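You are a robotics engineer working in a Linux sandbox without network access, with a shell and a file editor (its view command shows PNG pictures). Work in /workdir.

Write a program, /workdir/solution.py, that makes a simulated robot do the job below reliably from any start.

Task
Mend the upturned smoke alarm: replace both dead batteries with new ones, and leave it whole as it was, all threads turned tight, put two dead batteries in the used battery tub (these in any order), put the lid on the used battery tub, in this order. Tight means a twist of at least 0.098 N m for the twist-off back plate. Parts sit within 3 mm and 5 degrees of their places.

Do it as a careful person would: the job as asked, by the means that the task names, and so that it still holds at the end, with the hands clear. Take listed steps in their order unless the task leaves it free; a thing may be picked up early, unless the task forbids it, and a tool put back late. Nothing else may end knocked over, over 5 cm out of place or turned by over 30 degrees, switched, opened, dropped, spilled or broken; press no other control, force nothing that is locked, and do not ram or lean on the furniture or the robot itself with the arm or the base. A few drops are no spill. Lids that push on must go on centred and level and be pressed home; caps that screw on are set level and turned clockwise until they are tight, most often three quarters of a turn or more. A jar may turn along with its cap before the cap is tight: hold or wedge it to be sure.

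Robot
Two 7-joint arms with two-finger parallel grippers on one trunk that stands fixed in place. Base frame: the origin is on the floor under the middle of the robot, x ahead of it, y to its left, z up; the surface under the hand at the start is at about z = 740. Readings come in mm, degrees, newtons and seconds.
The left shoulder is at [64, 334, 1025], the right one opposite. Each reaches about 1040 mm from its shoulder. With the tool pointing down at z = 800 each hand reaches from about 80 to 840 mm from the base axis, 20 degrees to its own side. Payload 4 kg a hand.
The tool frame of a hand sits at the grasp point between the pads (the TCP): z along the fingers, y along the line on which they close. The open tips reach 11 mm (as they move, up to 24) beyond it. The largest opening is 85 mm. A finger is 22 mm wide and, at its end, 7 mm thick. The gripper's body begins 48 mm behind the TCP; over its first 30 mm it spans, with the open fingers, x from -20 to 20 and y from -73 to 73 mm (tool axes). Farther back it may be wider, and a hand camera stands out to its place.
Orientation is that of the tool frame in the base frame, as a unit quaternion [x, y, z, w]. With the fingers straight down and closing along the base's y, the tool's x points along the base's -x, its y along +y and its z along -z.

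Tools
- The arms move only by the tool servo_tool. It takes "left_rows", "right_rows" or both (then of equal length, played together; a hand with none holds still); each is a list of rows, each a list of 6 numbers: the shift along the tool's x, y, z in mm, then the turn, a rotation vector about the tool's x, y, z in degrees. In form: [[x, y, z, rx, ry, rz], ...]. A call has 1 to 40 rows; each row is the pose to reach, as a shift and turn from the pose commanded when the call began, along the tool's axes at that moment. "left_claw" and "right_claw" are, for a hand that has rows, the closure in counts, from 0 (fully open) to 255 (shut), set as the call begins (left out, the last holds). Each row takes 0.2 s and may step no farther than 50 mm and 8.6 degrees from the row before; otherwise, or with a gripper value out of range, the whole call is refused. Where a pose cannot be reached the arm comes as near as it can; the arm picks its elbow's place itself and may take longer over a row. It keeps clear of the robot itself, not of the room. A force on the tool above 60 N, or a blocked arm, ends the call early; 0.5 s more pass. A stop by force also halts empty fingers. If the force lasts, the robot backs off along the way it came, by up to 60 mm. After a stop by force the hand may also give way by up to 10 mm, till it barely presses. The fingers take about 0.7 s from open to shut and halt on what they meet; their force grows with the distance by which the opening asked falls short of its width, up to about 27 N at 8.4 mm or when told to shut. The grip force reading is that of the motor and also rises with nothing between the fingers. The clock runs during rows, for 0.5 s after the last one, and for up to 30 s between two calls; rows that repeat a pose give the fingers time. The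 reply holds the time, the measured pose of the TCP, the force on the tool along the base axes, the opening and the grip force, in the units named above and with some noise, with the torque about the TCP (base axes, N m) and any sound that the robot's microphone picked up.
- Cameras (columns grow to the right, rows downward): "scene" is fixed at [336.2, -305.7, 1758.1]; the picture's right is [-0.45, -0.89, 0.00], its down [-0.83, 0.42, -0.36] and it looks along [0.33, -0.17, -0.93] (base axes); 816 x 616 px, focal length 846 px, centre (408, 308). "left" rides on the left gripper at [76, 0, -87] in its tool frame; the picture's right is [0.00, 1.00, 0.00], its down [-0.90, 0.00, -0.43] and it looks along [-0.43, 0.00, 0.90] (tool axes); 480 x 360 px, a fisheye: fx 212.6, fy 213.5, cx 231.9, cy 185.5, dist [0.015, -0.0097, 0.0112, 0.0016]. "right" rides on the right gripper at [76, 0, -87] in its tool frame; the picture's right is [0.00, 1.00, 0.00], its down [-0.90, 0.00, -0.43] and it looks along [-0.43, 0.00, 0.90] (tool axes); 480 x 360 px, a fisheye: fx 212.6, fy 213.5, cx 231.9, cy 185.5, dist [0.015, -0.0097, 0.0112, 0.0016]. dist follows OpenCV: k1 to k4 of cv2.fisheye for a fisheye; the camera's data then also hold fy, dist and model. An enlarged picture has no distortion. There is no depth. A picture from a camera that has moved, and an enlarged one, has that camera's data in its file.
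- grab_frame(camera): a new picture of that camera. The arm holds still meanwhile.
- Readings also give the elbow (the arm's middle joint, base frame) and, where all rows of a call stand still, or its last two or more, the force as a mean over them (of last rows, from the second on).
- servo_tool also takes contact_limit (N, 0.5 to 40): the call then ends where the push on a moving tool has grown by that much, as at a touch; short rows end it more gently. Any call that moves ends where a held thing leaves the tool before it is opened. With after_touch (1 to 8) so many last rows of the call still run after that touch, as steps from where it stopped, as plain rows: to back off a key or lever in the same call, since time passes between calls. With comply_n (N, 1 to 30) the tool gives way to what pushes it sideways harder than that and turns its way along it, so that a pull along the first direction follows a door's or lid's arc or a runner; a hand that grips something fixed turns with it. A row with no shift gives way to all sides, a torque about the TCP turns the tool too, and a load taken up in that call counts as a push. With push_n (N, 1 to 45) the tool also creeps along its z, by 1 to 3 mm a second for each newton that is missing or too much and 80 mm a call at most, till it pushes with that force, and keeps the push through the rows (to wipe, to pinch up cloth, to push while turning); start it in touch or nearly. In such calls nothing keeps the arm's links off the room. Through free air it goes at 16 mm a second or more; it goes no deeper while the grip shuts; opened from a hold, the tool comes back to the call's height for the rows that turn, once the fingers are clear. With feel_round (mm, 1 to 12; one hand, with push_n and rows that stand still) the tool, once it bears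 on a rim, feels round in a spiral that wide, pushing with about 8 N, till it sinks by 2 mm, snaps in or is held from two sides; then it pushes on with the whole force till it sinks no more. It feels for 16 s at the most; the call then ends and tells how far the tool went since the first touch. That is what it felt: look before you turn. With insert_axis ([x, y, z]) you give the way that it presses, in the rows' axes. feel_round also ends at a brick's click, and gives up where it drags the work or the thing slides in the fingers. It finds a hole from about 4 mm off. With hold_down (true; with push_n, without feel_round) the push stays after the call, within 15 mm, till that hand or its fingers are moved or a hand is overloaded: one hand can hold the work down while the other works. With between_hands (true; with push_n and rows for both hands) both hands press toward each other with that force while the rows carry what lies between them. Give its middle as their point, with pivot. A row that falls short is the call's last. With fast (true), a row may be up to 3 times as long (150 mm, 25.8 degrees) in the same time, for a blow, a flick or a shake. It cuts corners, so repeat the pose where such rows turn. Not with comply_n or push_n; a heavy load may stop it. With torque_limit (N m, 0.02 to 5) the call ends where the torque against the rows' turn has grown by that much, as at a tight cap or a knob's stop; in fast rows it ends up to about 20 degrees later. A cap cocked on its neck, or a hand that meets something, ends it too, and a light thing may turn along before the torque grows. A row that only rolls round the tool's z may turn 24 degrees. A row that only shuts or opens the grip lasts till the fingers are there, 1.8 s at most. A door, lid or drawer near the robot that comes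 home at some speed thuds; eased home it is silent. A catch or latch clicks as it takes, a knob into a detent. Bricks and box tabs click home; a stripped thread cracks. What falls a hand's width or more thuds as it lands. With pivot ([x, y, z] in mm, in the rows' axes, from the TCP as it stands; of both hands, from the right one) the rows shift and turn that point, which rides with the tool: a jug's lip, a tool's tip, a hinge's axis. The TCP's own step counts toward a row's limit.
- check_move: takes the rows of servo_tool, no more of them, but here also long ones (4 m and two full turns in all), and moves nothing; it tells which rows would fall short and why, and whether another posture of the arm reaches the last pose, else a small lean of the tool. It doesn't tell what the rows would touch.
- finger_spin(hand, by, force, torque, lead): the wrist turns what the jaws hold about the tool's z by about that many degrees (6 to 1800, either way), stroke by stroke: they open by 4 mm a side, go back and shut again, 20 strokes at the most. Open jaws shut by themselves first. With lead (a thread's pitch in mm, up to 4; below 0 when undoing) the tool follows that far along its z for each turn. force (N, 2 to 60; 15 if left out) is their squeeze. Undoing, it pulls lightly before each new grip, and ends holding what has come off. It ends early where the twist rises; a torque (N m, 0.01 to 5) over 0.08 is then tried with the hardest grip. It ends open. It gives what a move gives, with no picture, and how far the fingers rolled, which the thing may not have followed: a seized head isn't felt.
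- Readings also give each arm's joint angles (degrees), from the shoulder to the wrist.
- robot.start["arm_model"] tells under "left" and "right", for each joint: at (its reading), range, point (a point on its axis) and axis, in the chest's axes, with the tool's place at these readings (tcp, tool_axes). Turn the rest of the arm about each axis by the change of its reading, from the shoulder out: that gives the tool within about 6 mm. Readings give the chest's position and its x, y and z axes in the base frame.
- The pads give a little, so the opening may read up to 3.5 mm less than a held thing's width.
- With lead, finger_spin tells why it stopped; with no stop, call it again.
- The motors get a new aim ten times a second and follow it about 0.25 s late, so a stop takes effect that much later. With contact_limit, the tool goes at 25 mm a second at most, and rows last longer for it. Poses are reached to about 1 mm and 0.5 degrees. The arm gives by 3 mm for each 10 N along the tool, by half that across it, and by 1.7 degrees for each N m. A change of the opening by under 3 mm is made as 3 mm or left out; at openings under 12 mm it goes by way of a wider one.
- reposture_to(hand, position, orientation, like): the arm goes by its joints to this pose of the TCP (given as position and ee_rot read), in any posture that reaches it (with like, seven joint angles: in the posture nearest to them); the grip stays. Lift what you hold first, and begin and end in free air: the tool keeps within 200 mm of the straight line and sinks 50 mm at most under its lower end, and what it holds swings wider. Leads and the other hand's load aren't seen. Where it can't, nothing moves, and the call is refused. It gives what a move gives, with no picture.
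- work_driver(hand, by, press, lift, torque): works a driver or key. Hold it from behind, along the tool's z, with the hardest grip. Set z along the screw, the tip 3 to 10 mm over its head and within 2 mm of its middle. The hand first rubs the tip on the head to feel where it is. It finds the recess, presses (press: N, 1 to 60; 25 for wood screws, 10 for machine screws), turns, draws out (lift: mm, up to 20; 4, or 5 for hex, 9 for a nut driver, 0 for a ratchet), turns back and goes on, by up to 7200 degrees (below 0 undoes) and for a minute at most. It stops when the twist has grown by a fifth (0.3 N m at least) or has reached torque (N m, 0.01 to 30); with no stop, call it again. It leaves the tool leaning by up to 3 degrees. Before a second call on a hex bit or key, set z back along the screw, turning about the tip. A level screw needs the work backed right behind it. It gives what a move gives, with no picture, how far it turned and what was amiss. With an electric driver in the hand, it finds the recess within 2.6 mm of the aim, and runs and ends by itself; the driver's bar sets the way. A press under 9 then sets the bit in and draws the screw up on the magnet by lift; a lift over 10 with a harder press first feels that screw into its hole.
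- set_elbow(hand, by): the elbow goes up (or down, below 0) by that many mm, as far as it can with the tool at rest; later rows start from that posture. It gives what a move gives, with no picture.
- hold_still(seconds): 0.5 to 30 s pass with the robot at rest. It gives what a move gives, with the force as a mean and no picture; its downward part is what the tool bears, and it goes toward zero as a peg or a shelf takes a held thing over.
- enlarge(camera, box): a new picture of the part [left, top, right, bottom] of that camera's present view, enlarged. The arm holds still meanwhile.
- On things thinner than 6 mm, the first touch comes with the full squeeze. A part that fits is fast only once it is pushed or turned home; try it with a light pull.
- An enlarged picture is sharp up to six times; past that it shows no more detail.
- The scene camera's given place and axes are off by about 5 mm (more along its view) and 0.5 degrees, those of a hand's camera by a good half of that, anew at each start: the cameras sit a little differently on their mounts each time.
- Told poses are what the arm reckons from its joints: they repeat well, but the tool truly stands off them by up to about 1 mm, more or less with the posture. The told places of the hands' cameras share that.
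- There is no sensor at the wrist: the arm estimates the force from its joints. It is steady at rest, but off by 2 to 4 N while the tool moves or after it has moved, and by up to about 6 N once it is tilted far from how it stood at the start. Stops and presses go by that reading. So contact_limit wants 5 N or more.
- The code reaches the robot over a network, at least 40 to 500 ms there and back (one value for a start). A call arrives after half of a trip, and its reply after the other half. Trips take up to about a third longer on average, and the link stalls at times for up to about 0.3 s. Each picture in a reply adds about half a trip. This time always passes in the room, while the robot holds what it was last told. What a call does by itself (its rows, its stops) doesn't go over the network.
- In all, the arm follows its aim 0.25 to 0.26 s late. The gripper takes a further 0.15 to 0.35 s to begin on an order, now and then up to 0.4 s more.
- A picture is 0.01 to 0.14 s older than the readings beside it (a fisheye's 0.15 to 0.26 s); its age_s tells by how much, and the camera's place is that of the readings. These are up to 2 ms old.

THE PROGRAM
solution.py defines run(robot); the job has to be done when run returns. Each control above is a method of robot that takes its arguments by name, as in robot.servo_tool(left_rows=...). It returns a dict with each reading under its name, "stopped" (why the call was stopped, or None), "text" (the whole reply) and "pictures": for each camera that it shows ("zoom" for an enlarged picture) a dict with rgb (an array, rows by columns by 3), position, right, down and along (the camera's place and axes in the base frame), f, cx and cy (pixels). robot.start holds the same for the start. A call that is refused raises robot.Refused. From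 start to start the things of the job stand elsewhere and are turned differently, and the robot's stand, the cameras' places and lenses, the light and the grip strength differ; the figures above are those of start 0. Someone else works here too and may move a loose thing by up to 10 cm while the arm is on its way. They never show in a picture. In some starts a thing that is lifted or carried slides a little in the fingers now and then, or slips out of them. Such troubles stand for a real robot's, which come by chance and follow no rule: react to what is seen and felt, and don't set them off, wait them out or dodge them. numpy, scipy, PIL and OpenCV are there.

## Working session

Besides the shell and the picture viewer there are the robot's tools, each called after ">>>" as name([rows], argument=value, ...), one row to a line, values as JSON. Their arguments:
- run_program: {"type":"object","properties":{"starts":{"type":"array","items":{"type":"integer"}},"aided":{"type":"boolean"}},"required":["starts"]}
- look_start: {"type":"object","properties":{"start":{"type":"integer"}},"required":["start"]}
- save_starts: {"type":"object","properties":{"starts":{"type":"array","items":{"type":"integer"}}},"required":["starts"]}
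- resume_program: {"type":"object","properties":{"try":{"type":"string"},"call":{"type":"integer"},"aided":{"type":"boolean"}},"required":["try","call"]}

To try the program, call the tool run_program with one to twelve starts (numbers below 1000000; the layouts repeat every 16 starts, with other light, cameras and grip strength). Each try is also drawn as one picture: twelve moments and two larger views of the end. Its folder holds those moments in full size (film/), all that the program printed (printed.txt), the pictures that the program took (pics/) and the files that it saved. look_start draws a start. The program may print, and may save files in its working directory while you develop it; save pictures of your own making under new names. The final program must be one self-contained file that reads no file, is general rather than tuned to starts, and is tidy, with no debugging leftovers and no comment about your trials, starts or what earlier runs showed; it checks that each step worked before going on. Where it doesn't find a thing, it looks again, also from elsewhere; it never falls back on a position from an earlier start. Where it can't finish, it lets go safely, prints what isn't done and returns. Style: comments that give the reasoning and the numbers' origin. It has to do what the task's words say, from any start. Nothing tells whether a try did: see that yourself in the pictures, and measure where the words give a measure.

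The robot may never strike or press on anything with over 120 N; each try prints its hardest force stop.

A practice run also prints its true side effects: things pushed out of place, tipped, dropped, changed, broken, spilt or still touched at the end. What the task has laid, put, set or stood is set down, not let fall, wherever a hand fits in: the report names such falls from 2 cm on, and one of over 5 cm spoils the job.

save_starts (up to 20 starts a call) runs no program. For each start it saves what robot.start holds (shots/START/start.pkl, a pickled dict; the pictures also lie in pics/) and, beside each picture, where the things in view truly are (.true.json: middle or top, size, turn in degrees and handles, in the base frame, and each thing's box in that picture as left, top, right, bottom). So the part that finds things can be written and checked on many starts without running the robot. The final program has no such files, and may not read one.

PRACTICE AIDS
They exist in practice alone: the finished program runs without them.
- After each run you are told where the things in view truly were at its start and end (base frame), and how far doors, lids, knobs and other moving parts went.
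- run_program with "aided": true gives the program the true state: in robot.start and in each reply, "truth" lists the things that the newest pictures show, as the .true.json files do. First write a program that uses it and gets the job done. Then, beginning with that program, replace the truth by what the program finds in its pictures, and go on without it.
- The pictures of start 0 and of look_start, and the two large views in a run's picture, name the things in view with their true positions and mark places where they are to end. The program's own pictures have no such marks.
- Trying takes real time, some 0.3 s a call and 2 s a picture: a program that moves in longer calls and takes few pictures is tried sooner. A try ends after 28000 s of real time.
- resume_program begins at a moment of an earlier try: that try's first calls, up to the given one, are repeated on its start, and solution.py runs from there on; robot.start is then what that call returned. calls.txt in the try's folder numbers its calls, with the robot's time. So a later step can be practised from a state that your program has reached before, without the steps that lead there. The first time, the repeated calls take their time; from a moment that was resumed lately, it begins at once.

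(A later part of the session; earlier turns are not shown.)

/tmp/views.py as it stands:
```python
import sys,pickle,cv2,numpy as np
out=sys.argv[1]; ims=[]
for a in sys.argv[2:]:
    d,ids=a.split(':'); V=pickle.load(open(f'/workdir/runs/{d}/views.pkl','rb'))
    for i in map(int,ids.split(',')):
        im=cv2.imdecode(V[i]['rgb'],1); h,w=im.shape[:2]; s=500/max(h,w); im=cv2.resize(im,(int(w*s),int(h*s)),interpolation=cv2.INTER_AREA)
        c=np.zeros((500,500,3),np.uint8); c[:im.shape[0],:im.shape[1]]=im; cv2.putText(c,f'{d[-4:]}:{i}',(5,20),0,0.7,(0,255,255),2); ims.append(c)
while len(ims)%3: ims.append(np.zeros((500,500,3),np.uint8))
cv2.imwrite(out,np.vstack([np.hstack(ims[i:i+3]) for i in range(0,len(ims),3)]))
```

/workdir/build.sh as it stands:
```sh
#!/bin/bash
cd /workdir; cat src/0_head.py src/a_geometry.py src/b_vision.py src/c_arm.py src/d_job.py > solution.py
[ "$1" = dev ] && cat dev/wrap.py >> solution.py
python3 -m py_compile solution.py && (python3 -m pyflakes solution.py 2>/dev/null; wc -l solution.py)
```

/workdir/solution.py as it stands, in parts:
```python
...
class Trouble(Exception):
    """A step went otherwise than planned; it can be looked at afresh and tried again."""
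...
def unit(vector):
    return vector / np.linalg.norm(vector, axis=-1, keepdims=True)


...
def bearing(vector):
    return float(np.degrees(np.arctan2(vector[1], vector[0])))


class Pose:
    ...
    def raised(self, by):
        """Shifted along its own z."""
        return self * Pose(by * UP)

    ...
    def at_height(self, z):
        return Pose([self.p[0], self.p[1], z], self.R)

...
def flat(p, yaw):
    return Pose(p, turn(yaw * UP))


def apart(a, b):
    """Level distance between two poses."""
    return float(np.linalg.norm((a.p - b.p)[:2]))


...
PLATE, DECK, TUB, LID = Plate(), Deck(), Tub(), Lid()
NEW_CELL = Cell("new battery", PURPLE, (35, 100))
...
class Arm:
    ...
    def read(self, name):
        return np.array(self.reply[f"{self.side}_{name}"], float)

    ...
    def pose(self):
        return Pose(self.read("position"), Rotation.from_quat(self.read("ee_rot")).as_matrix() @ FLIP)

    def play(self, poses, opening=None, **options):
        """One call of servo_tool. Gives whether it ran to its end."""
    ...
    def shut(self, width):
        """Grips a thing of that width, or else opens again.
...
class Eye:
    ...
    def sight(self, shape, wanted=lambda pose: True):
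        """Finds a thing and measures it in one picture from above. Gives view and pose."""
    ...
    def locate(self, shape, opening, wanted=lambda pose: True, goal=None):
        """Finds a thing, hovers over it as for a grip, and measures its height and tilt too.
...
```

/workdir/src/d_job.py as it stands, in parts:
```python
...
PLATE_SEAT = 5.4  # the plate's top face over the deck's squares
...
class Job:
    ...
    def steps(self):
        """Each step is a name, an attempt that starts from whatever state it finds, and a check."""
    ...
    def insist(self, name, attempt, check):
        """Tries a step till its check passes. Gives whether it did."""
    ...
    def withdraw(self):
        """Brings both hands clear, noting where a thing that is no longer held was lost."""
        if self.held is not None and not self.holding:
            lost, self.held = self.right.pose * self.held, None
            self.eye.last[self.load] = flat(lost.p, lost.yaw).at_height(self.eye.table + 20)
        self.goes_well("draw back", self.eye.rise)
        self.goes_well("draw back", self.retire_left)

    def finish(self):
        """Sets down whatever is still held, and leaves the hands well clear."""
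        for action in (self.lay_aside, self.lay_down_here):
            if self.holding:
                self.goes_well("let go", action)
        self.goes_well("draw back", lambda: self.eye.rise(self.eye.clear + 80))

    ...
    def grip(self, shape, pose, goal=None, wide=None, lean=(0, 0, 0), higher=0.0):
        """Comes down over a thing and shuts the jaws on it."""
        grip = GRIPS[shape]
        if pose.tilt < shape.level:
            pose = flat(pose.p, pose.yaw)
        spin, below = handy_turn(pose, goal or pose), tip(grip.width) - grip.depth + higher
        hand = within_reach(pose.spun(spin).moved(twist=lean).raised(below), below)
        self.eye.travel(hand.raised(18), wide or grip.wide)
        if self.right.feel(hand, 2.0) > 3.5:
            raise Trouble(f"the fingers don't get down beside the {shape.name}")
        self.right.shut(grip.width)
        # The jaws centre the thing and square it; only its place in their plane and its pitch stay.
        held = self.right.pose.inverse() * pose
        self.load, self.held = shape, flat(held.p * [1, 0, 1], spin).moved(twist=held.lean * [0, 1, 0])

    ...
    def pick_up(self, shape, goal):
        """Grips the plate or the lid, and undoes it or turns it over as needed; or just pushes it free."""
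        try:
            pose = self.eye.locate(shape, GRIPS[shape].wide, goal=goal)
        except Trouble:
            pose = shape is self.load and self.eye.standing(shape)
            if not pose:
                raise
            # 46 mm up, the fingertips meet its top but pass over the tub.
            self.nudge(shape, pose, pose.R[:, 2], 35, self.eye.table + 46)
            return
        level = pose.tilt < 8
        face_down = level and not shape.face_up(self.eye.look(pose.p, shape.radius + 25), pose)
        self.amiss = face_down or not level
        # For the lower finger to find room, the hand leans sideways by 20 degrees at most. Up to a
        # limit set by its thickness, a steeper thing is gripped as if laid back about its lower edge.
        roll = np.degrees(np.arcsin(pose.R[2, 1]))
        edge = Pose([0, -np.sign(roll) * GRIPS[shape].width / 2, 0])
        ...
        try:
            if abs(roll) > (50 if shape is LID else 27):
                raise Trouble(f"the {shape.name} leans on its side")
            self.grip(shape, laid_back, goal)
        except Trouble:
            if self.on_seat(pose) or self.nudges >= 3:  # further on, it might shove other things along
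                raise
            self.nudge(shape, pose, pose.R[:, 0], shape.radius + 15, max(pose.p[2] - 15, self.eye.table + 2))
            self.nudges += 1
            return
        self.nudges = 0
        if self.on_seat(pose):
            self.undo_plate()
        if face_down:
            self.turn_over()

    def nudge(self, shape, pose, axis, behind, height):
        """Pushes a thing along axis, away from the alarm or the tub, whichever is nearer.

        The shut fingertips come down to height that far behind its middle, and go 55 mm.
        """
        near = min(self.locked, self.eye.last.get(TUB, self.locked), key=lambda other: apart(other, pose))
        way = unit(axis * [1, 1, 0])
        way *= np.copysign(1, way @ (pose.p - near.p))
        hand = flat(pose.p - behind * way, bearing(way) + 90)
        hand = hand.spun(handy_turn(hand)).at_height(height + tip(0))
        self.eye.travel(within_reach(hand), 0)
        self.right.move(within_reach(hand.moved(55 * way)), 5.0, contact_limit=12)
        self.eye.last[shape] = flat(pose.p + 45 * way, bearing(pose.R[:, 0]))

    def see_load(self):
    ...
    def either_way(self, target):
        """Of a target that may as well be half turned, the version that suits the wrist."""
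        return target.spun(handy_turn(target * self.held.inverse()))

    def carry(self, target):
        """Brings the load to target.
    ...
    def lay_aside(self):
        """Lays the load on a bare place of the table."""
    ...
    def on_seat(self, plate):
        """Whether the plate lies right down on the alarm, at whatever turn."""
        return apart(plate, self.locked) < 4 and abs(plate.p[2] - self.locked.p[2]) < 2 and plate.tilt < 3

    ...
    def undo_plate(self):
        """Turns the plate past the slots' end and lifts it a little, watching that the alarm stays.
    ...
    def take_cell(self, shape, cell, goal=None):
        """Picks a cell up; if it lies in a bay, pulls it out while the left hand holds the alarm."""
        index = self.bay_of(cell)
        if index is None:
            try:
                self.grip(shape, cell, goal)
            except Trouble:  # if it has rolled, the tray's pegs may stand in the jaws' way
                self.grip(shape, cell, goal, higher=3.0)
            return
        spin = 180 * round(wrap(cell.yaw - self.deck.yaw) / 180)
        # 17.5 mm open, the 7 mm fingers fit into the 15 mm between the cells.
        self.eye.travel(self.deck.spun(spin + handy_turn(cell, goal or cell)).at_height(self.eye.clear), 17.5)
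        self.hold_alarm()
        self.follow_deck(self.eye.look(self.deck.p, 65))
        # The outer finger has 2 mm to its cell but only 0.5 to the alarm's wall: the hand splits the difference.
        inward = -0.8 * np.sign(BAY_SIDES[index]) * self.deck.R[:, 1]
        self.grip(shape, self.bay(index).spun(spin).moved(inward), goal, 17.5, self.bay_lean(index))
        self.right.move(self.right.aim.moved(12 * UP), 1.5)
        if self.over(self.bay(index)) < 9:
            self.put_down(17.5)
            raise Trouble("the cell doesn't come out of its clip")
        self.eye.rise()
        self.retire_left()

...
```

>>> run_program(starts=[181,184,185,186,187,188,189,190,191], aided=true)

```text
start 181: the program ran to its end; ended at 734 s after 411 calls; force stops 0; side effects: none; picture: runs/059_start181/film.png
truly, at the start (base frame, mm): fresh battery middle [634.0, -647.0, 751.0], turned -52.0 degrees; fresh battery middle [672.0, -617.0, 751.0], turned 128.0 degrees; twist-off back plate middle [650.0, -420.0, 795.0], turned -90.0 degrees; dead battery middle [665.0, -421.0, 783.0], turned -90.0 degrees; used battery tub top [408.0, -268.0, 744.0], turned -151.0 degrees; used battery tub middle [408.0, -268.0, 758.0], turned -151.0 degrees; orange terminal plug middle [546.0, -41.0, 756.0], turned -90.0 degrees; yellow terminal plug middle [546.0, -93.0, 756.0], turned -90.0 degrees; white terminal plug middle [546.0, 11.0, 756.0], turned -90.0 degrees; blue terminal plug middle [546.0, 63.0, 756.0], turned -90.0 degrees; red fuse carrier middle [604.0, -41.0, 756.0], turned -90.0 degrees; grey relay middle [604.0, 11.0, 758.0], turned -90.0 degrees; red fuse carrier middle [604.0, -93.0, 756.0], turned -90.0 degrees; grey relay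 middle [604.0, 63.0, 758.0], turned -90.0 degrees; dark parts holder middle [645.0, -15.0, 748.0], turned -90.0 degrees; brass thumb nut middle [662.0, -41.0, 753.0], turned -90.0 degrees
truly, at the end (base frame, mm): fresh battery middle [636.0, -420.0, 783.0], turned -91.0 degrees; fresh battery middle [665.0, -421.0, 783.0], turned -91.0 degrees; twist-off back plate middle [650.0, -420.0, 795.0], turned -92.0 degrees; used battery tub top [410.0, -267.0, 744.0], turned -151.0 degrees; used battery tub middle [410.0, -267.0, 758.0], turned -151.0 degrees; green tub lid middle [410.0, -267.0, 773.0], turned 29.0 degrees; yellow terminal plug middle [546.0, -93.0, 756.0], turned -90.0 degrees; red fuse carrier middle [604.0, -93.0, 756.0], turned -90.0 degrees; orange terminal plug middle [546.0, -41.0, 756.0], turned -90.0 degrees; upturned smoke alarm middle [650.0, -420.0, 771.0], turned -91.0 degrees; blue terminal plug middle [546.0, 63.0, 756.0], turned -90.0 degrees; white terminal plug middle [546.0, 11.0, 756.0], turned -90.0 degrees; red fuse carrier middle [604.0, -41.0, 756.0], turned -90.0 degrees; wing nut middle [662.0, -93.0, 755.0], turned -90.0 degrees; grey relay middle [604.0, 63.0, 758.0], turned -90.0 degrees; grey relay middle [604.0, 11.0, 758.0], turned -90.0 degrees
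While trying to take the back plate off: it slipped out of the fingers
While trying to take the back plate off: it slipped out of the fingers
While trying to put the first dead battery in the tub: it slipped out of the fingers
While trying to fit the second new battery: it slipped out of the fingers
While trying to put the back plate on and twist it tight: it slipped out of the fingers
While trying to put the back plate on and twist it tight: it slipped out of the fingers
While trying to put the back plate on and twist it tight: it slipped out of the fingers
While trying to put the lid on the tub: it slipped out of the fingers
The job is done.

start 184: the program ran to its end; ended at 594 s after 359 calls; force stops 0; side effects: none; picture: runs/059_start184/film.png
truly, at the start (base frame, mm): fresh battery middle [528.0, -602.0, 751.0], turned -100.0 degrees; fresh battery middle [575.0, -610.0, 751.0], turned 80.0 degrees; twist-off back plate middle [650.0, -420.0, 795.0], turned -90.0 degrees; dead battery middle [665.0, -421.0, 783.0], turned -90.0 degrees; used battery tub top [538.0, -234.0, 744.0], turned 165.0 degrees; used battery tub middle [538.0, -234.0, 758.0], turned 165.0 degrees; small clear tray middle [551.0, -606.0, 746.0], turned -100.0 degrees; orange terminal plug middle [546.0, -41.0, 756.0], turned -90.0 degrees; yellow terminal plug middle [546.0, -93.0, 756.0], turned -90.0 degrees; upturned smoke alarm middle [650.0, -420.0, 771.0], turned -90.0 degrees; white terminal plug middle [546.0, 11.0, 756.0], turned -90.0 degrees; red fuse carrier middle [604.0, -41.0, 756.0], turned -90.0 degrees; red fuse carrier middle [604.0, -93.0, 756.0], turned -90.0 degrees; blue terminal plug middle [546.0, 63.0, 756.0], turned -90.0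 degrees; grey relay middle [604.0, 11.0, 758.0], turned -90.0 degrees; grey relay middle [604.0, 63.0, 758.0], turned -90.0 degrees
truly, at the end (base frame, mm): fresh battery middle [665.0, -421.0, 783.0], turned -91.0 degrees; fresh battery middle [636.0, -420.0, 783.0], turned -92.0 degrees; twist-off back plate middle [650.0, -420.0, 795.0], turned -92.0 degrees; used battery tub top [539.0, -234.0, 744.0], turned 165.0 degrees; used battery tub middle [539.0, -234.0, 758.0], turned 165.0 degrees; green tub lid middle [539.0, -234.0, 773.0], turned -15.0 degrees; yellow terminal plug middle [546.0, -93.0, 756.0], turned -90.0 degrees; red fuse carrier middle [604.0, -93.0, 756.0], turned -90.0 degrees; wing nut middle [662.0, -93.0, 755.0], turned -90.0 degrees; orange terminal plug middle [546.0, -41.0, 756.0], turned -90.0 degrees; upturned smoke alarm middle [650.0, -420.0, 771.0], turned -91.0 degrees; red fuse carrier middle [604.0, -41.0, 756.0], turned -90.0 degrees; brass thumb nut middle [662.0, -41.0, 753.0], turned -90.0 degrees; white terminal plug middle [546.0, 11.0, 756.0], turned -90.0 degrees; grey relay middle [604.0, 11.0, 758.0], turned -90.0 degrees; dark parts holder middle [645.0, -15.0, 748.0], turned -90.0 degrees
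While trying to take the back plate off: it slipped out of the fingers
While trying to put the first dead battery in the tub: it slipped out of the fingers
While trying to put the first dead battery in the tub: stopped in row 3 (right hand): the held thing left the tool; the commanded pose is now the measured one
While trying to fit the second new battery: it slipped out of the fingers
While trying to put the back plate on and twist it tight: it slipped out of the fingers
While trying to put the lid on the tub: it slipped out of the fingers
The job is done.

start 185: the program ran to its end; ended at 709 s after 393 calls; force stops 0; side effects: none; picture: runs/059_start185/film.png
truly, at the start (base frame, mm): fresh battery middle [601.0, -552.0, 751.0], turned -121.0 degrees; fresh battery middle [642.0, -576.0, 751.0], turned 59.0 degrees; twist-off back plate middle [650.0, -420.0, 795.0], turned -90.0 degrees; dead battery middle [664.0, -421.0, 783.0], turned -90.0 degrees; used battery tub top [587.0, -230.0, 744.0], turned -168.0 degrees; used battery tub middle [587.0, -230.0, 758.0], turned -168.0 degrees; white terminal plug middle [546.0, 11.0, 756.0], turned -90.0 degrees; orange terminal plug middle [546.0, -41.0, 756.0], turned -90.0 degrees; blue terminal plug middle [546.0, 63.0, 756.0], turned -90.0 degrees; yellow terminal plug middle [546.0, -93.0, 756.0], turned -90.0 degrees; grey relay middle [604.0, 11.0, 758.0], turned -90.0 degrees; red fuse carrier middle [604.0, -41.0, 756.0], turned -90.0 degrees; grey relay middle [604.0, 63.0, 758.0], turned -90.0 degrees; red fuse carrier middle [604.0, -93.0, 756.0], turned -90.0 degrees; upturned smoke alarm middle [650.0, -420.0, 771.0], turned -90.0 degrees; small clear tray middle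 [621.0, -564.0, 746.0], turned -121.0 degrees
truly, at the end (base frame, mm): fresh battery middle [635.0, -420.0, 783.0], turned -92.0 degrees; fresh battery middle [664.0, -421.0, 783.0], turned -92.0 degrees; twist-off back plate middle [650.0, -420.0, 795.0], turned -92.0 degrees; used battery tub top [589.0, -229.0, 744.0], turned -167.0 degrees; used battery tub middle [589.0, -229.0, 758.0], turned -167.0 degrees; green tub lid middle [589.0, -229.0, 773.0], turned 13.0 degrees; red fuse carrier middle [604.0, -93.0, 756.0], turned -90.0 degrees; yellow terminal plug middle [546.0, -93.0, 756.0], turned -90.0 degrees; wing nut middle [662.0, -93.0, 755.0], turned -90.0 degrees; upturned smoke alarm middle [650.0, -420.0, 771.0], turned -92.0 degrees; red fuse carrier middle [604.0, -41.0, 756.0], turned -90.0 degrees; orange terminal plug middle [546.0, -41.0, 756.0], turned -90.0 degrees; brass thumb nut middle [662.0, -41.0, 753.0], turned -90.0 degrees; display unit middle [733.0, -67.0, 757.0], turned -90.0 degrees; dark parts holder middle [645.0, -15.0, 748.0], turned -90.0 degrees; grey relay middle [604.0, 11.0, 758.0], turned -90.0 degrees
While trying to take the back plate off: it slipped out of the fingers
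While trying to take the back plate off: it slipped out of the fingers
While trying to put the first dead battery in the tub: it slipped out of the fingers
While trying to fit the second new battery: it slipped out of the fingers
While trying to put the back plate on and twist it tight: it slipped out of the fingers
While trying to put the lid on the tub: it slipped out of the fingers
The job is done.

start 186: the program ran to its end; ended at 449 s after 283 calls; force stops 0; side effects: none; picture: runs/059_start186/film.png
truly, at the start (base frame, mm): fresh battery middle [630.0, -619.0, 751.0], turned -70.0 degrees; fresh battery middle [674.0, -602.0, 751.0], turned 110.0 degrees; twist-off back plate middle [650.0, -470.0, 795.0], turned -90.0 degrees; dead battery middle [665.0, -471.0, 783.0], turned -90.0 degrees; used battery tub top [521.0, -656.0, 744.0], turned -81.0 degrees; used battery tub middle [521.0, -656.0, 758.0], turned -81.0 degrees; upturned smoke alarm middle [650.0, -470.0, 771.0], turned -90.0 degrees; blue terminal plug middle [546.0, 13.0, 756.0], turned -90.0 degrees; white terminal plug middle [546.0, -39.0, 756.0], turned -90.0 degrees; orange terminal plug middle [546.0, -91.0, 756.0], turned -90.0 degrees; small clear tray middle [652.0, -610.0, 746.0], turned -70.0 degrees; yellow terminal plug middle [546.0, -143.0, 756.0], turned -90.0 degrees; grey relay middle [604.0, 13.0, 758.0], turned -90.0 degrees; grey relay middle [604.0, -39.0, 758.0], turned -90.0 degrees; red fuse carrier middle [604.0, -91.0, 756.0], turned -90.0 degrees; red fuse carrier middle [604.0, -143.0, 756.0], turned -90.0 degrees
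truly, at the end (base frame, mm): fresh battery middle [635.0, -470.0, 783.0], turned -90.0 degrees; fresh battery middle [686.0, -538.0, 749.0], turned -176.0 degrees; twist-off back plate middle [511.0, -470.0, 744.0], turned 0.0 degrees; dead battery middle [509.0, -616.0, 768.0], turned -91.0 degrees; dead battery middle [524.0, -655.0, 751.0], turned -82.0 degrees; used battery tub top [520.0, -645.0, 744.0], turned -81.0 degrees; used battery tub middle [520.0, -645.0, 758.0], turned -81.0 degrees; upturned smoke alarm middle [649.0, -469.0, 771.0], turned -90.0 degrees; small clear tray middle [652.0, -610.0, 746.0], turned -70.0 degrees; battery leaflet middle [884.0, -497.0, 873.0], turned -84.0 degrees; green tub lid middle [693.0, -343.0, 745.0], turned -86.0 degrees; blue terminal plug middle [546.0, 13.0, 756.0], turned -90.0 degrees; white terminal plug middle [546.0, -39.0, 756.0], turned -90.0 degrees; grey relay middle [604.0, 13.0, 758.0], turned -90.0 degrees; orange terminal plug middle [546.0, -91.0, 756.0], turned -90.0 degrees; grey relay middle [604.0, -39.0, 758.0], turned -90.0 degrees
While trying to take the back plate off: it slipped out of the fingers
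While trying to put the first dead battery in the tub: it slipped out of the fingers
While trying to fit the second new battery: it slipped out of the fingers
While trying to fit the second new battery: the right hand doesn't get to [ 686. -537.  789.]
While trying to fit the second new battery: the right hand doesn't get to [ 686. -537.  790.]
While trying to fit the second new battery: the right hand doesn't get to [ 685. -537.  790.]
While trying to fit the second new battery: the right hand doesn't get to [ 686. -537.  789.]
While trying to fit the second new battery: the right hand doesn't get to [ 686. -537.  789.]
While trying to fit the second new battery: the right hand doesn't get to [ 686. -537.  790.]
Not done: fit the second new battery; put the back plate on and twist it tight; put the lid on the tub

start 187: the program ran to its end; ended at 700 s after 413 calls; force stops 0; side effects: none; picture: runs/059_start187/film.png
truly, at the start (base frame, mm): fresh battery middle [637.0, -640.0, 751.0], turned -61.0 degrees; fresh battery middle [678.0, -616.0, 751.0], turned 119.0 degrees; twist-off back plate middle [650.0, -420.0, 795.0], turned -90.0 degrees; dead battery middle [635.0, -421.0, 783.0], turned -90.0 degrees; dead battery middle [664.0, -421.0, 783.0], turned -90.0 degrees; used battery tub top [389.0, -260.0, 744.0], turned -139.0 degrees; used battery tub middle [389.0, -260.0, 758.0], turned -139.0 degrees; yellow terminal plug middle [546.0, -93.0, 756.0], turned -90.0 degrees; orange terminal plug middle [546.0, -41.0, 756.0], turned -90.0 degrees; white terminal plug middle [546.0, 11.0, 756.0], turned -90.0 degrees; red fuse carrier middle [604.0, -93.0, 756.0], turned -90.0 degrees; red fuse carrier middle [604.0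, -41.0, 756.0], turned -90.0 degrees; blue terminal plug middle [546.0, 63.0, 756.0], turned -90.0 degrees; grey relay middle [604.0, 11.0, 758.0], turned -90.0 degrees; grey relay middle [604.0, 63.0, 758.0], turned -90.0 degrees; brass thumb nut middle [662.0, -41.0, 753.0], turned -90.0 degrees
truly, at the end (base frame, mm): fresh battery middle [636.0, -420.0, 783.0], turned -91.0 degrees; fresh battery middle [665.0, -421.0, 783.0], turned -91.0 degrees; twist-off back plate middle [650.0, -420.0, 795.0], turned -93.0 degrees; dead battery middle [379.0, -250.0, 751.0], turned 41.0 degrees; used battery tub top [388.0, -260.0, 744.0], turned -140.0 degrees; used battery tub middle [388.0, -260.0, 758.0], turned -140.0 degrees; green tub lid middle [388.0, -260.0, 773.0], turned 40.0 degrees; yellow terminal plug middle [546.0, -93.0, 756.0], turned -90.0 degrees; orange terminal plug middle [546.0, -41.0, 756.0], turned -90.0 degrees; red fuse carrier middle [604.0, -93.0, 756.0], turned -90.0 degrees; blue terminal plug middle [546.0, 63.0, 756.0], turned -90.0 degrees; white terminal plug middle [546.0, 11.0, 756.0], turned -90.0 degrees; upturned smoke alarm middle [650.0, -420.0, 771.0], turned -91.0 degrees; red fuse carrier middle [604.0, -41.0, 756.0], turned -90.0 degrees; grey relay middle [604.0, 63.0, 758.0], turned -90.0 degrees; wing nut middle [662.0, -93.0, 755.0], turned -90.0 degrees
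While trying to take the back plate off: it slipped out of the fingers
While trying to put the first dead battery in the tub: it slipped out of the fingers
While trying to fit the second new battery: it slipped out of the fingers
While trying to fit the second new battery: the cell doesn't snap into its bay
While trying to put the back plate on and twist it tight: it slipped out of the fingers
While trying to put the lid on the tub: it slipped out of the fingers
The job is done.

start 188: the program ran to its end; ended at 655 s after 333 calls; force stops 0; side effects: none; picture: runs/059_start188/film.png
truly, at the start (base frame, mm): fresh battery middle [513.0, -544.0, 751.0], turned -95.0 degrees; fresh battery middle [561.0, -548.0, 751.0], turned 85.0 degrees; twist-off back plate middle [650.0, -420.0, 795.0], turned -90.0 degrees; dead battery middle [664.0, -421.0, 783.0], turned -90.0 degrees; used battery tub top [407.0, -392.0, 744.0], turned -16.0 degrees; used battery tub middle [407.0, -392.0, 758.0], turned -16.0 degrees; orange terminal plug middle [546.0, -41.0, 756.0], turned -90.0 degrees; white terminal plug middle [546.0, 11.0, 756.0], turned -90.0 degrees; yellow terminal plug middle [546.0, -93.0, 756.0], turned -90.0 degrees; blue terminal plug middle [546.0, 63.0, 756.0], turned -90.0 degrees; small clear tray middle [537.0, -546.0, 746.0], turned -95.0 degrees; grey relay middle [604.0, 11.0, 758.0], turned -90.0 degrees; red fuse carrier middle [604.0, -41.0, 756.0], turned -90.0 degrees; red fuse carrier middle [604.0, -93.0, 756.0], turned -90.0 degrees; grey relay middle [604.0, 63.0, 758.0], turned -90.0 degrees; upturned smoke alarm middle [650.0, -420.0, 771.0], turned -90.0 degrees
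truly, at the end (base frame, mm): fresh battery middle [664.0, -421.0, 783.0], turned -92.0 degrees; fresh battery middle [635.0, -420.0, 783.0], turned -92.0 degrees; twist-off back plate middle [650.0, -420.0, 795.0], turned -92.0 degrees; used battery tub top [404.0, -394.0, 744.0], turned -17.0 degrees; used battery tub middle [404.0, -394.0, 758.0], turned -17.0 degrees; green tub lid middle [404.0, -394.0, 773.0], turned -18.0 degrees; small clear tray middle [534.0, -546.0, 746.0], turned -96.0 degrees; upturned smoke alarm middle [650.0, -420.0, 771.0], turned -91.0 degrees; blue terminal plug middle [546.0, 63.0, 756.0], turned -90.0 degrees; white terminal plug middle [546.0, 11.0, 756.0], turned -90.0 degrees; orange terminal plug middle [546.0, -41.0, 756.0], turned -90.0 degrees; grey relay middle [604.0, 63.0, 758.0], turned -90.0 degrees; grey relay middle [604.0, 11.0, 758.0], turned -90.0 degrees; yellow terminal plug middle [546.0, -93.0, 756.0], turned -90.0 degrees; red fuse carrier middle [604.0, -41.0, 756.0], turned -90.0 degrees; red fuse carrier middle [604.0, -93.0, 756.0], turned -90.0 degrees
While trying to take the back plate off: it slipped out of the fingers
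While trying to put the first dead battery in the tub: it slipped out of the fingers
While trying to fit the second new battery: it slipped out of the fingers
While trying to put the back plate on and twist it tight: it slipped out of the fingers
While trying to put the lid on the tub: it slipped out of the fingers
The job is done.

start 189: the program ran to its end; ended at 562 s after 346 calls; force stops 0; side effects: none; picture: runs/059_start189/film.png
truly, at the start (base frame, mm): fresh battery middle [655.0, -555.0, 751.0], turned -90.0 degrees; fresh battery middle [703.0, -554.0, 751.0], turned 90.0 degrees; twist-off back plate middle [650.0, -420.0, 795.0], turned -90.0 degrees; dead battery middle [664.0, -421.0, 783.0], turned -90.0 degrees; used battery tub top [573.0, -236.0, 744.0], turned 62.0 degrees; used battery tub middle [573.0, -236.0, 758.0], turned 62.0 degrees; upturned smoke alarm middle [650.0, -420.0, 771.0], turned -90.0 degrees; small clear tray middle [679.0, -555.0, 746.0], turned -90.0 degrees; orange terminal plug middle [546.0, -41.0, 756.0], turned -90.0 degrees; yellow terminal plug middle [546.0, -93.0, 756.0], turned -90.0 degrees; white terminal plug middle [546.0, 11.0, 756.0], turned -90.0 degrees; blue terminal plug middle [546.0, 63.0, 756.0], turned -90.0 degrees; red fuse carrier middle [604.0, -41.0, 756.0], turned -90.0 degrees; red fuse carrier middle [604.0, -93.0, 756.0], turned -90.0 degrees; grey relay middle [604.0, 11.0, 758.0], turned -90.0 degrees; grey relay middle [604.0, 63.0, 758.0], turned -90.0 degrees
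truly, at the end (base frame, mm): fresh battery middle [636.0, -420.0, 783.0], turned -91.0 degrees; fresh battery middle [665.0, -421.0, 783.0], turned -91.0 degrees; twist-off back plate middle [650.0, -420.0, 795.0], turned -93.0 degrees; used battery tub top [570.0, -234.0, 744.0], turned 63.0 degrees; used battery tub middle [570.0, -234.0, 758.0], turned 63.0 degrees; green tub lid middle [570.0, -234.0, 773.0], turned -117.0 degrees; yellow terminal plug middle [546.0, -93.0, 756.0], turned -90.0 degrees; red fuse carrier middle [604.0, -93.0, 756.0], turned -90.0 degrees; wing nut middle [662.0, -93.0, 755.0], turned -90.0 degrees; upturned smoke alarm middle [650.0, -420.0, 771.0], turned -91.0 degrees; orange terminal plug middle [546.0, -41.0, 756.0], turned -90.0 degrees; red fuse carrier middle [604.0, -41.0, 756.0], turned -90.0 degrees; brass thumb nut middle [662.0, -41.0, 753.0], turned -90.0 degrees; display unit middle [733.0, -67.0, 757.0], turned -90.0 degrees; dark parts holder middle [645.0, -15.0, 748.0], turned -90.0 degrees; white terminal plug middle [546.0, 11.0, 756.0], turned -90.0 degrees
While trying to take the back plate off: it slipped out of the fingers
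While trying to put the first dead battery in the tub: it slipped out of the fingers
While trying to fit the second new battery: it slipped out of the fingers
While trying to put the back plate on and twist it tight: it slipped out of the fingers
While trying to put the lid on the tub: it slipped out of the fingers
The job is done.

start 190: the program ran to its end; ended at 577 s after 350 calls; force stops 0; side effects: none; picture: runs/059_start190/film.png
truly, at the start (base frame, mm): fresh battery middle [550.0, -503.0, 751.0], turned -114.0 degrees; fresh battery middle [593.0, -523.0, 751.0], turned 66.0 degrees; twist-off back plate middle [700.0, -420.0, 795.0], turned -90.0 degrees; dead battery middle [715.0, -421.0, 783.0], turned -90.0 degrees; used battery tub top [540.0, -256.0, 744.0], turned 78.0 degrees; used battery tub middle [540.0, -256.0, 758.0], turned 78.0 degrees; yellow terminal plug middle [596.0, -93.0, 756.0], turned -90.0 degrees; orange terminal plug middle [596.0, -41.0, 756.0], turned -90.0 degrees; red fuse carrier middle [654.0, -93.0, 756.0], turned -90.0 degrees; white terminal plug middle [596.0, 11.0, 756.0], turned -90.0 degrees; red fuse carrier middle [654.0, -41.0, 756.0], turned -90.0 degrees; grey relay middle [654.0, 11.0, 758.0], turned -90.0 degrees; blue terminal plug middle [596.0, 63.0, 756.0], turned -90.0 degrees; wing nut middle [712.0, -93.0, 755.0], turned -90.0 degrees; brass thumb nut middle [712.0, -41.0, 753.0], turned -90.0 degrees; dark parts holder middle [695.0, -15.0, 748.0], turned -90.0 degrees
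truly, at the end (base frame, mm): fresh battery middle [686.0, -420.0, 783.0], turned -91.0 degrees; fresh battery middle [715.0, -421.0, 783.0], turned -91.0 degrees; twist-off back plate middle [700.0, -420.0, 795.0], turned -93.0 degrees; used battery tub top [542.0, -256.0, 744.0], turned 78.0 degrees; used battery tub middle [542.0, -256.0, 758.0], turned 78.0 degrees; green tub lid middle [542.0, -256.0, 773.0], turned -103.0 degrees; yellow terminal plug middle [596.0, -93.0, 756.0], turned -90.0 degrees; red fuse carrier middle [654.0, -93.0, 756.0], turned -90.0 degrees; upturned smoke alarm middle [700.0, -420.0, 771.0], turned -91.0 degrees; orange terminal plug middle [596.0, -41.0, 756.0], turned -90.0 degrees; wing nut middle [712.0, -93.0, 755.0], turned -90.0 degrees; red fuse carrier middle [654.0, -41.0, 756.0], turned -90.0 degrees; small clear tray middle [572.0, -514.0, 746.0], turned -114.0 degrees; white terminal plug middle [596.0, 11.0, 756.0], turned -90.0 degrees; brass thumb nut middle [712.0, -41.0, 753.0], turned -90.0 degrees; grey relay middle [654.0, 11.0, 758.0], turned -90.0 degrees
While trying to take the back plate off: it slipped out of the fingers
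While trying to put the first dead battery in the tub: it slipped out of the fingers
While trying to fit the second new battery: it slipped out of the fingers
While trying to put the back plate on and twist it tight: it slipped out of the fingers
While trying to put the lid on the tub: it slipped out of the fingers
The job is done.

start 191: the program ran to its end; ended at 825 s after 469 calls; force stops 0; side effects: none; picture: runs/059_start191/film.png
truly, at the start (base frame, mm): fresh battery middle [558.0, -598.0, 751.0], turned -53.0 degrees; fresh battery middle [596.0, -570.0, 751.0], turned 127.0 degrees; twist-off back plate middle [650.0, -420.0, 795.0], turned -90.0 degrees; dead battery middle [665.0, -421.0, 783.0], turned -90.0 degrees; used battery tub top [500.0, -338.0, 744.0], turned 48.0 degrees; used battery tub middle [500.0, -338.0, 758.0], turned 48.0 degrees; white terminal plug middle [546.0, 11.0, 756.0], turned -90.0 degrees; orange terminal plug middle [546.0, -41.0, 756.0], turned -90.0 degrees; grey relay middle [604.0, 11.0, 758.0], turned -90.0 degrees; red fuse carrier middle [604.0, -41.0, 756.0], turned -90.0 degrees; blue terminal plug middle [546.0, 63.0, 756.0], turned -90.0 degrees; yellow terminal plug middle [546.0, -93.0, 756.0], turned -90.0 degrees; grey relay middle [604.0, 63.0, 758.0], turned -90.0 degrees; red fuse carrier middle [604.0, -93.0, 756.0], turned -90.0 degrees; brass thumb nut middle [662.0, 11.0, 753.0], turned -90.0 degrees; brass thumb nut middle [662.0, -41.0, 753.0], turned -90.0 degrees
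truly, at the end (base frame, mm): fresh battery middle [636.0, -420.0, 783.0], turned -92.0 degrees; fresh battery middle [665.0, -421.0, 783.0], turned -91.0 degrees; twist-off back plate middle [650.0, -420.0, 795.0], turned -92.0 degrees; used battery tub top [510.0, -328.0, 744.0], turned 47.0 degrees; used battery tub middle [510.0, -328.0, 758.0], turned 47.0 degrees; green tub lid middle [510.0, -328.0, 773.0], turned 47.0 degrees; upturned smoke alarm middle [650.0, -420.0, 771.0], turned -91.0 degrees; yellow terminal plug middle [546.0, -93.0, 756.0], turned -90.0 degrees; red fuse carrier middle [604.0, -93.0, 756.0], turned -90.0 degrees; small clear tray middle [577.0, -584.0, 746.0], turned -53.0 degrees; wing nut middle [662.0, -93.0, 755.0], turned -90.0 degrees; blue terminal plug middle [546.0, 63.0, 756.0], turned -90.0 degrees; orange terminal plug middle [546.0, -41.0, 756.0], turned -90.0 degrees; white terminal plug middle [546.0, 11.0, 756.0], turned -90.0 degrees; red fuse carrier middle [604.0, -41.0, 756.0], turned -90.0 degrees; grey relay middle [604.0, 63.0, 758.0], turned -90.0 degrees
While trying to take the back plate off: it slipped out of the fingers
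While trying to put the first dead battery in the tub: it slipped out of the fingers
While trying to put the first dead battery in the tub: the right hand doesn't get to [ 495. -407.  788.]
While trying to put the first dead battery in the tub: the right hand doesn't get to [ 495. -407.  788.]
While trying to put the first dead battery in the tub: the right hand doesn't get to [ 495. -406.  788.]
While trying to put the first dead battery in the tub: the right hand doesn't get to [ 495. -406.  788.]
While trying to put the first dead battery in the tub: the right hand doesn't get to [ 495. -406.  788.]
While trying to fit the second new battery: it slipped out of the fingers
While trying to put the back plate on and twist it tight: it slipped out of the fingers
While trying to put the lid on the tub: it slipped out of the fingers
The job is done.
```

```bash
cd /workdir; f=runs/059_start186/log.txt; n=$(grep -n "^DROP dead1" $f | cut -d: -f1); sed -n "$n,$((n+175))p" $f | grep "DROP\|area\|count_binned\|> bin_dead\|<  lower\|TROUBLE\|<  locate\|view\|> put_down" | cut -c1-110 | tr '\n' ';' | sed 's/  */ /g'; echo; grep -B12 -m1 "doesn't get to" $f | grep "view\|locate" | cut -c1-100; f=runs/059_start191/log.txt; grep -B16 -m1 "doesn't get to" $f | grep "view\|locate\| r \[" | cut -c1-130
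```

```text
DROP dead1 [516.4, -625.3, 849.2];< carry TROUBLE it slipped out of the fingers;< bin_dead_cell TROUBLE it slipped out of the fingers;> count_binned; #103 view 29; area 103; area 323;< count_binned 1;> bin_dead_cell; #105 view 30; #107 view 31; #113 view 32; #124 view 33; area 103; area 326;< lower -0.15;> put_down 16.00;> count_binned; #134 view 34; area 354; area 512;< count_binned 2; #136 view 35; #139 view 36; #141 view 37;< locate [ 629.3 -617.6 749.8] y-69.9 l[0.4 0.2]; #149 view 38;< lower -0.62;> put_down 17.00; #162 view 39; #164 view 40; #166 view 41; #169 view 42; #171 view 43;< locate [ 674.6 -601.6 750.5] y110.2 l[0.3 0.1];
<  locate [ 685.6 -536.8  749. ] y-175.6 l[-0.5  5.7]
      #110 t210 r [ 393.8 -355.   849.5] y-170.1 F [0.2 1.1 0.3] Tz 0.09 op 45.1 elb 1413 {'contact_limit': 10}  
      #111 view 32
      #112 t212 r [ 495.8 -406.5  848.6] y-170.5 F [ 0.   2.6 -0.6] Tz 0.02 op 25.9 elb 1375 {'right_claw': 176}  
      #113 view 33
<  locate [ 495.2 -406.5  747.3] y9.4 l[-0.1  0.5]
      #114 t215 r [ 495.7 -406.4  848.7] y-170.5 F [ 0.1  2.6 -0.6] Tz 0.05 op 25.9 elb 1375 {'right_claw': 176}  
      #115 t218 r [ 495.4 -407.2  797.7] y-170.8 F [0.2 0.8 1.4] Tz 0.21 op 25.9 elb 1353 {'contact_limit': 10}  (right hand): the
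      #116 t220 r [ 495.6 -405.5  793.8] y-170.8 F [-0.2  1.5  1.9] Tz 0.23 op 25.9 elb 1351 {'contact_limit': 10} (right hand): t
      #117 t221 r [ 496.4 -407.1  793.8] y-170.8 F [0.1 0.9 0.6] Tz 0.1 op 25.9 elb 1352 {'contact_limit': 10} (right hand): the f
```

```bash
cd /workdir; f=runs/059_start186/log.txt; v=$(grep -B22 -m1 "doesn't get to" $f | grep -o "view [0-9]*" | tail -3 | head -1 | cut -d' ' -f2); python3 /tmp/views.py m0.png 059_start186:29,34,$v 059_start191:31,32,33
```

```text
(no output)
```

View /workdir/m0.png

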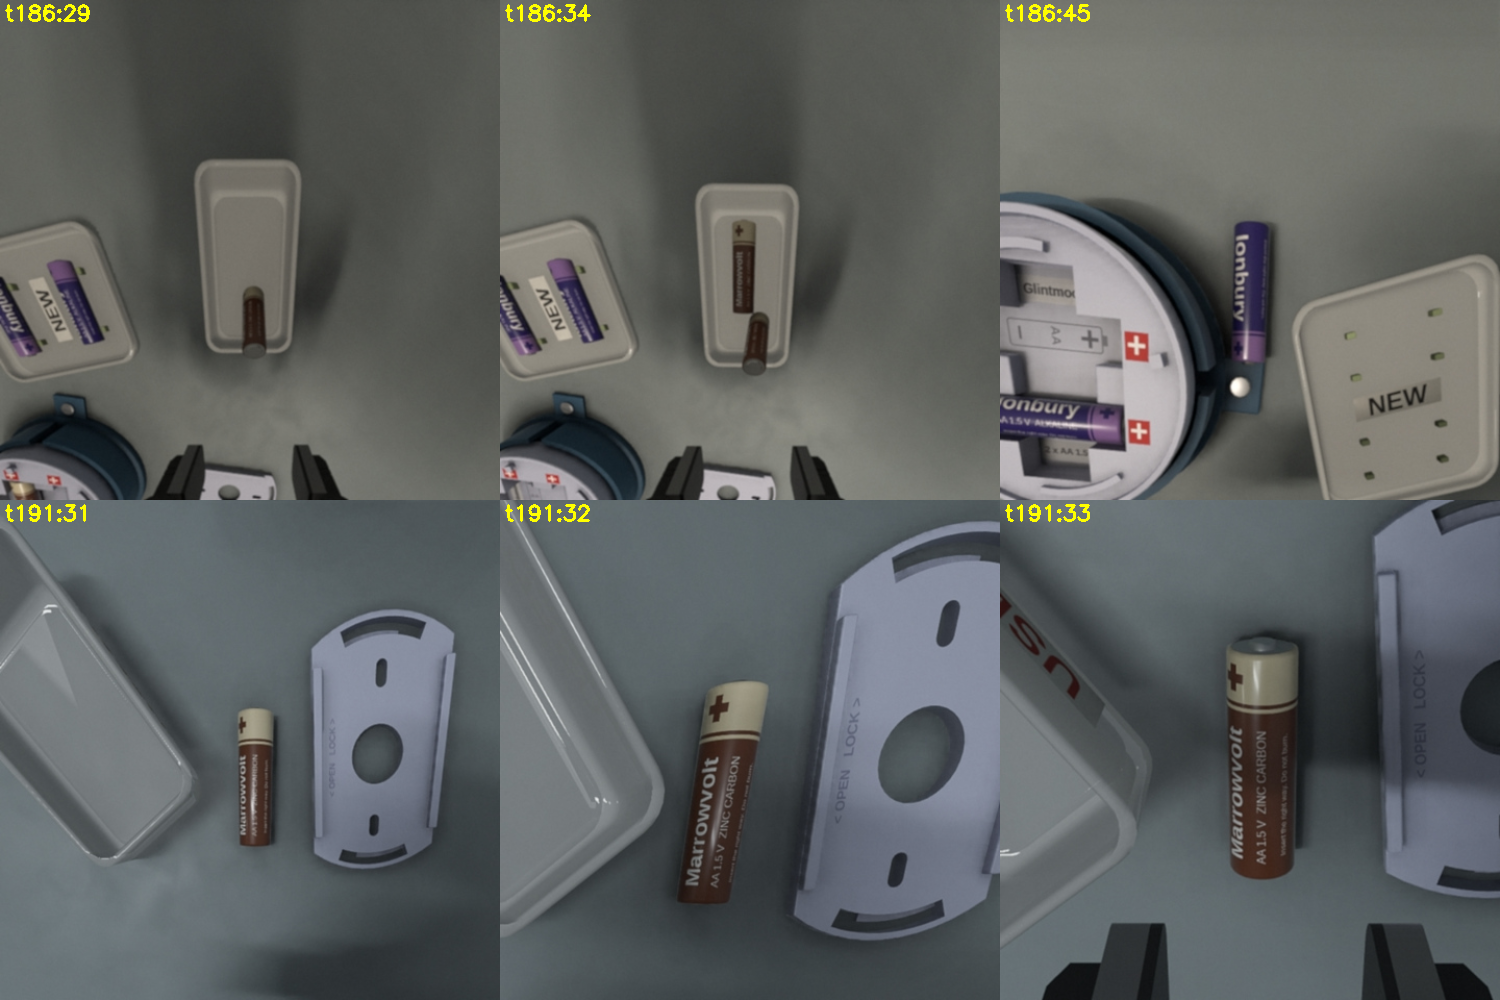

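```bash
cd /workdir; python3 - <<'E'
p='src/d_job.py'; s=open(p).read()
old=s[s.index("        except Trouble:\n            if self.on_seat(pose) or"):s.index("        if self.on_seat(pose):\n            self.undo_plate()")]
new='''        except Trouble:
            if self.on_seat(pose):
                raise
            self.nudge(shape, pose, pose.R[:, 0], shape.radius + 15, max(pose.p[2] - 15, self.eye.table + 2))
            return
'''
s=s.replace(old,new)
old=s[s.index("    def nudge(self"):s.index("        hand = flat(pose.p - behind")]
new='''    def neighbour(self, pose):
        """The alarm or the tub, whichever is nearer: they are tall enough to be in the fingers' way."""
        return min(self.locked, self.eye.last.get(TUB, self.locked), key=lambda other: apart(other, pose))

    def nudge(self, shape, pose, axis, behind, height):
        """Pushes a thing that the fingers can't get round along axis, away from its neighbour.

        The shut fingertips come down to height that far behind its middle, and go 55 mm.
        """
        if self.nudges >= 3:  # further on, it might shove other things along
            raise Trouble(f"the {shape.name} can't be pushed free")
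        way = unit(axis * [1, 1, 0])
        way *= np.copysign(1, way @ (pose.p - self.neighbour(pose).p))
'''
s=s.replace(old,new)
old='''        self.eye.last[shape] = flat(pose.p + 45 * way, bearing(pose.R[:, 0]))
'''
s=s.replace(old,old+"        self.nudges += 1\n")
old='''        self.right.shut(grip.width)
        # The jaws centre'''
assert old in s
s=s.replace(old,'''        self.right.shut(grip.width)
        self.nudges = 0
        # The jaws centre''')
old='''            except Trouble:  # if it has rolled, the tray's pegs may stand in the jaws' way
                self.grip(shape, cell, goal, higher=3.0)
'''
new='''            except Trouble:
                if apart(cell, self.neighbour(cell)) < 90 and cell.p[2] < self.eye.table + 15:
                    self.nudge(shape, cell, cell.R[:, 0], shape.radius + 11, cell.p[2] - 2)
                    raise
                self.grip(shape, cell, goal, higher=3.0)  # if it has rolled, the tray's pegs may be in the way
'''
assert old in s; s=s.replace(old,new)
open(p,'w').write(s)
E
awk 'length>120' src/*.py
cat > dev/cells.py <<'E'


# ======================================================================== DEV ONLY: a cell laid close to the alarm or the tub
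def _run(robot):
    import os
    rng = np.random.default_rng(int.from_bytes(os.urandom(4), 'little'))
    job = Job(robot); steps = job.steps()
    for s in steps[:1]: job.insist(*s)
    job.deck = job.locked.raised(-PLATE_SEAT); tub = job.eye.sight(TUB)[1]
    def take():
        if not job.holding: job.take_cell(NEW_CELL, job.eye.locate(NEW_CELL, 26.0))
    for k in range(6):
        try:
            take()
            if k % 2:
                side = rng.choice([-1, 1]); at = tub * flat([rng.uniform(-35, 35), side * rng.uniform(38, 44), 0], rng.uniform(-15, 15))
                if apart(at, job.locked) < 110: at = tub * flat([0, -side * 42, 0], 0)
            else:
                at = flat(job.locked.p, rng.uniform(150, 210)) * flat([rng.uniform(70, 78), rng.uniform(-5, 5), 0], 90 + rng.uniform(-12, 12))
            job.carry(job.either_way(at.at_height(job.eye.table + 64 if k % 2 == 0 else job.eye.table + 45)))
            job.right.width = 0; job.right.play([job.right.aim], 19); job.right.play([job.right.aim] * 3)
            job.withdraw(); n = _S['n']; done = []
            cell = job.eye.locate(NEW_CELL, 26.0)
            print('lies %.0f from %s z%.0f' % (apart(cell, job.neighbour(cell)), 'alarm' if job.neighbour(cell) is job.locked else 'tub', cell.p[2]), end=' ')
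            ok = job.insist('get', lambda: (take(), job.lay_aside(), done.append(1)), lambda: bool(done))
            job.bad_spots = []
            print('->', ok, 'tub moved', round(apart(tub, job.eye.sight(TUB)[1])))
            if not ok: break
        except Trouble as e:
            print('TROUBLE', e); job.withdraw()
    job.finish()
E
./build.sh dev; cat dev/cells.py >> solution.py; python3 -m py_compile solution.py
```

```text
1504 solution.py
```

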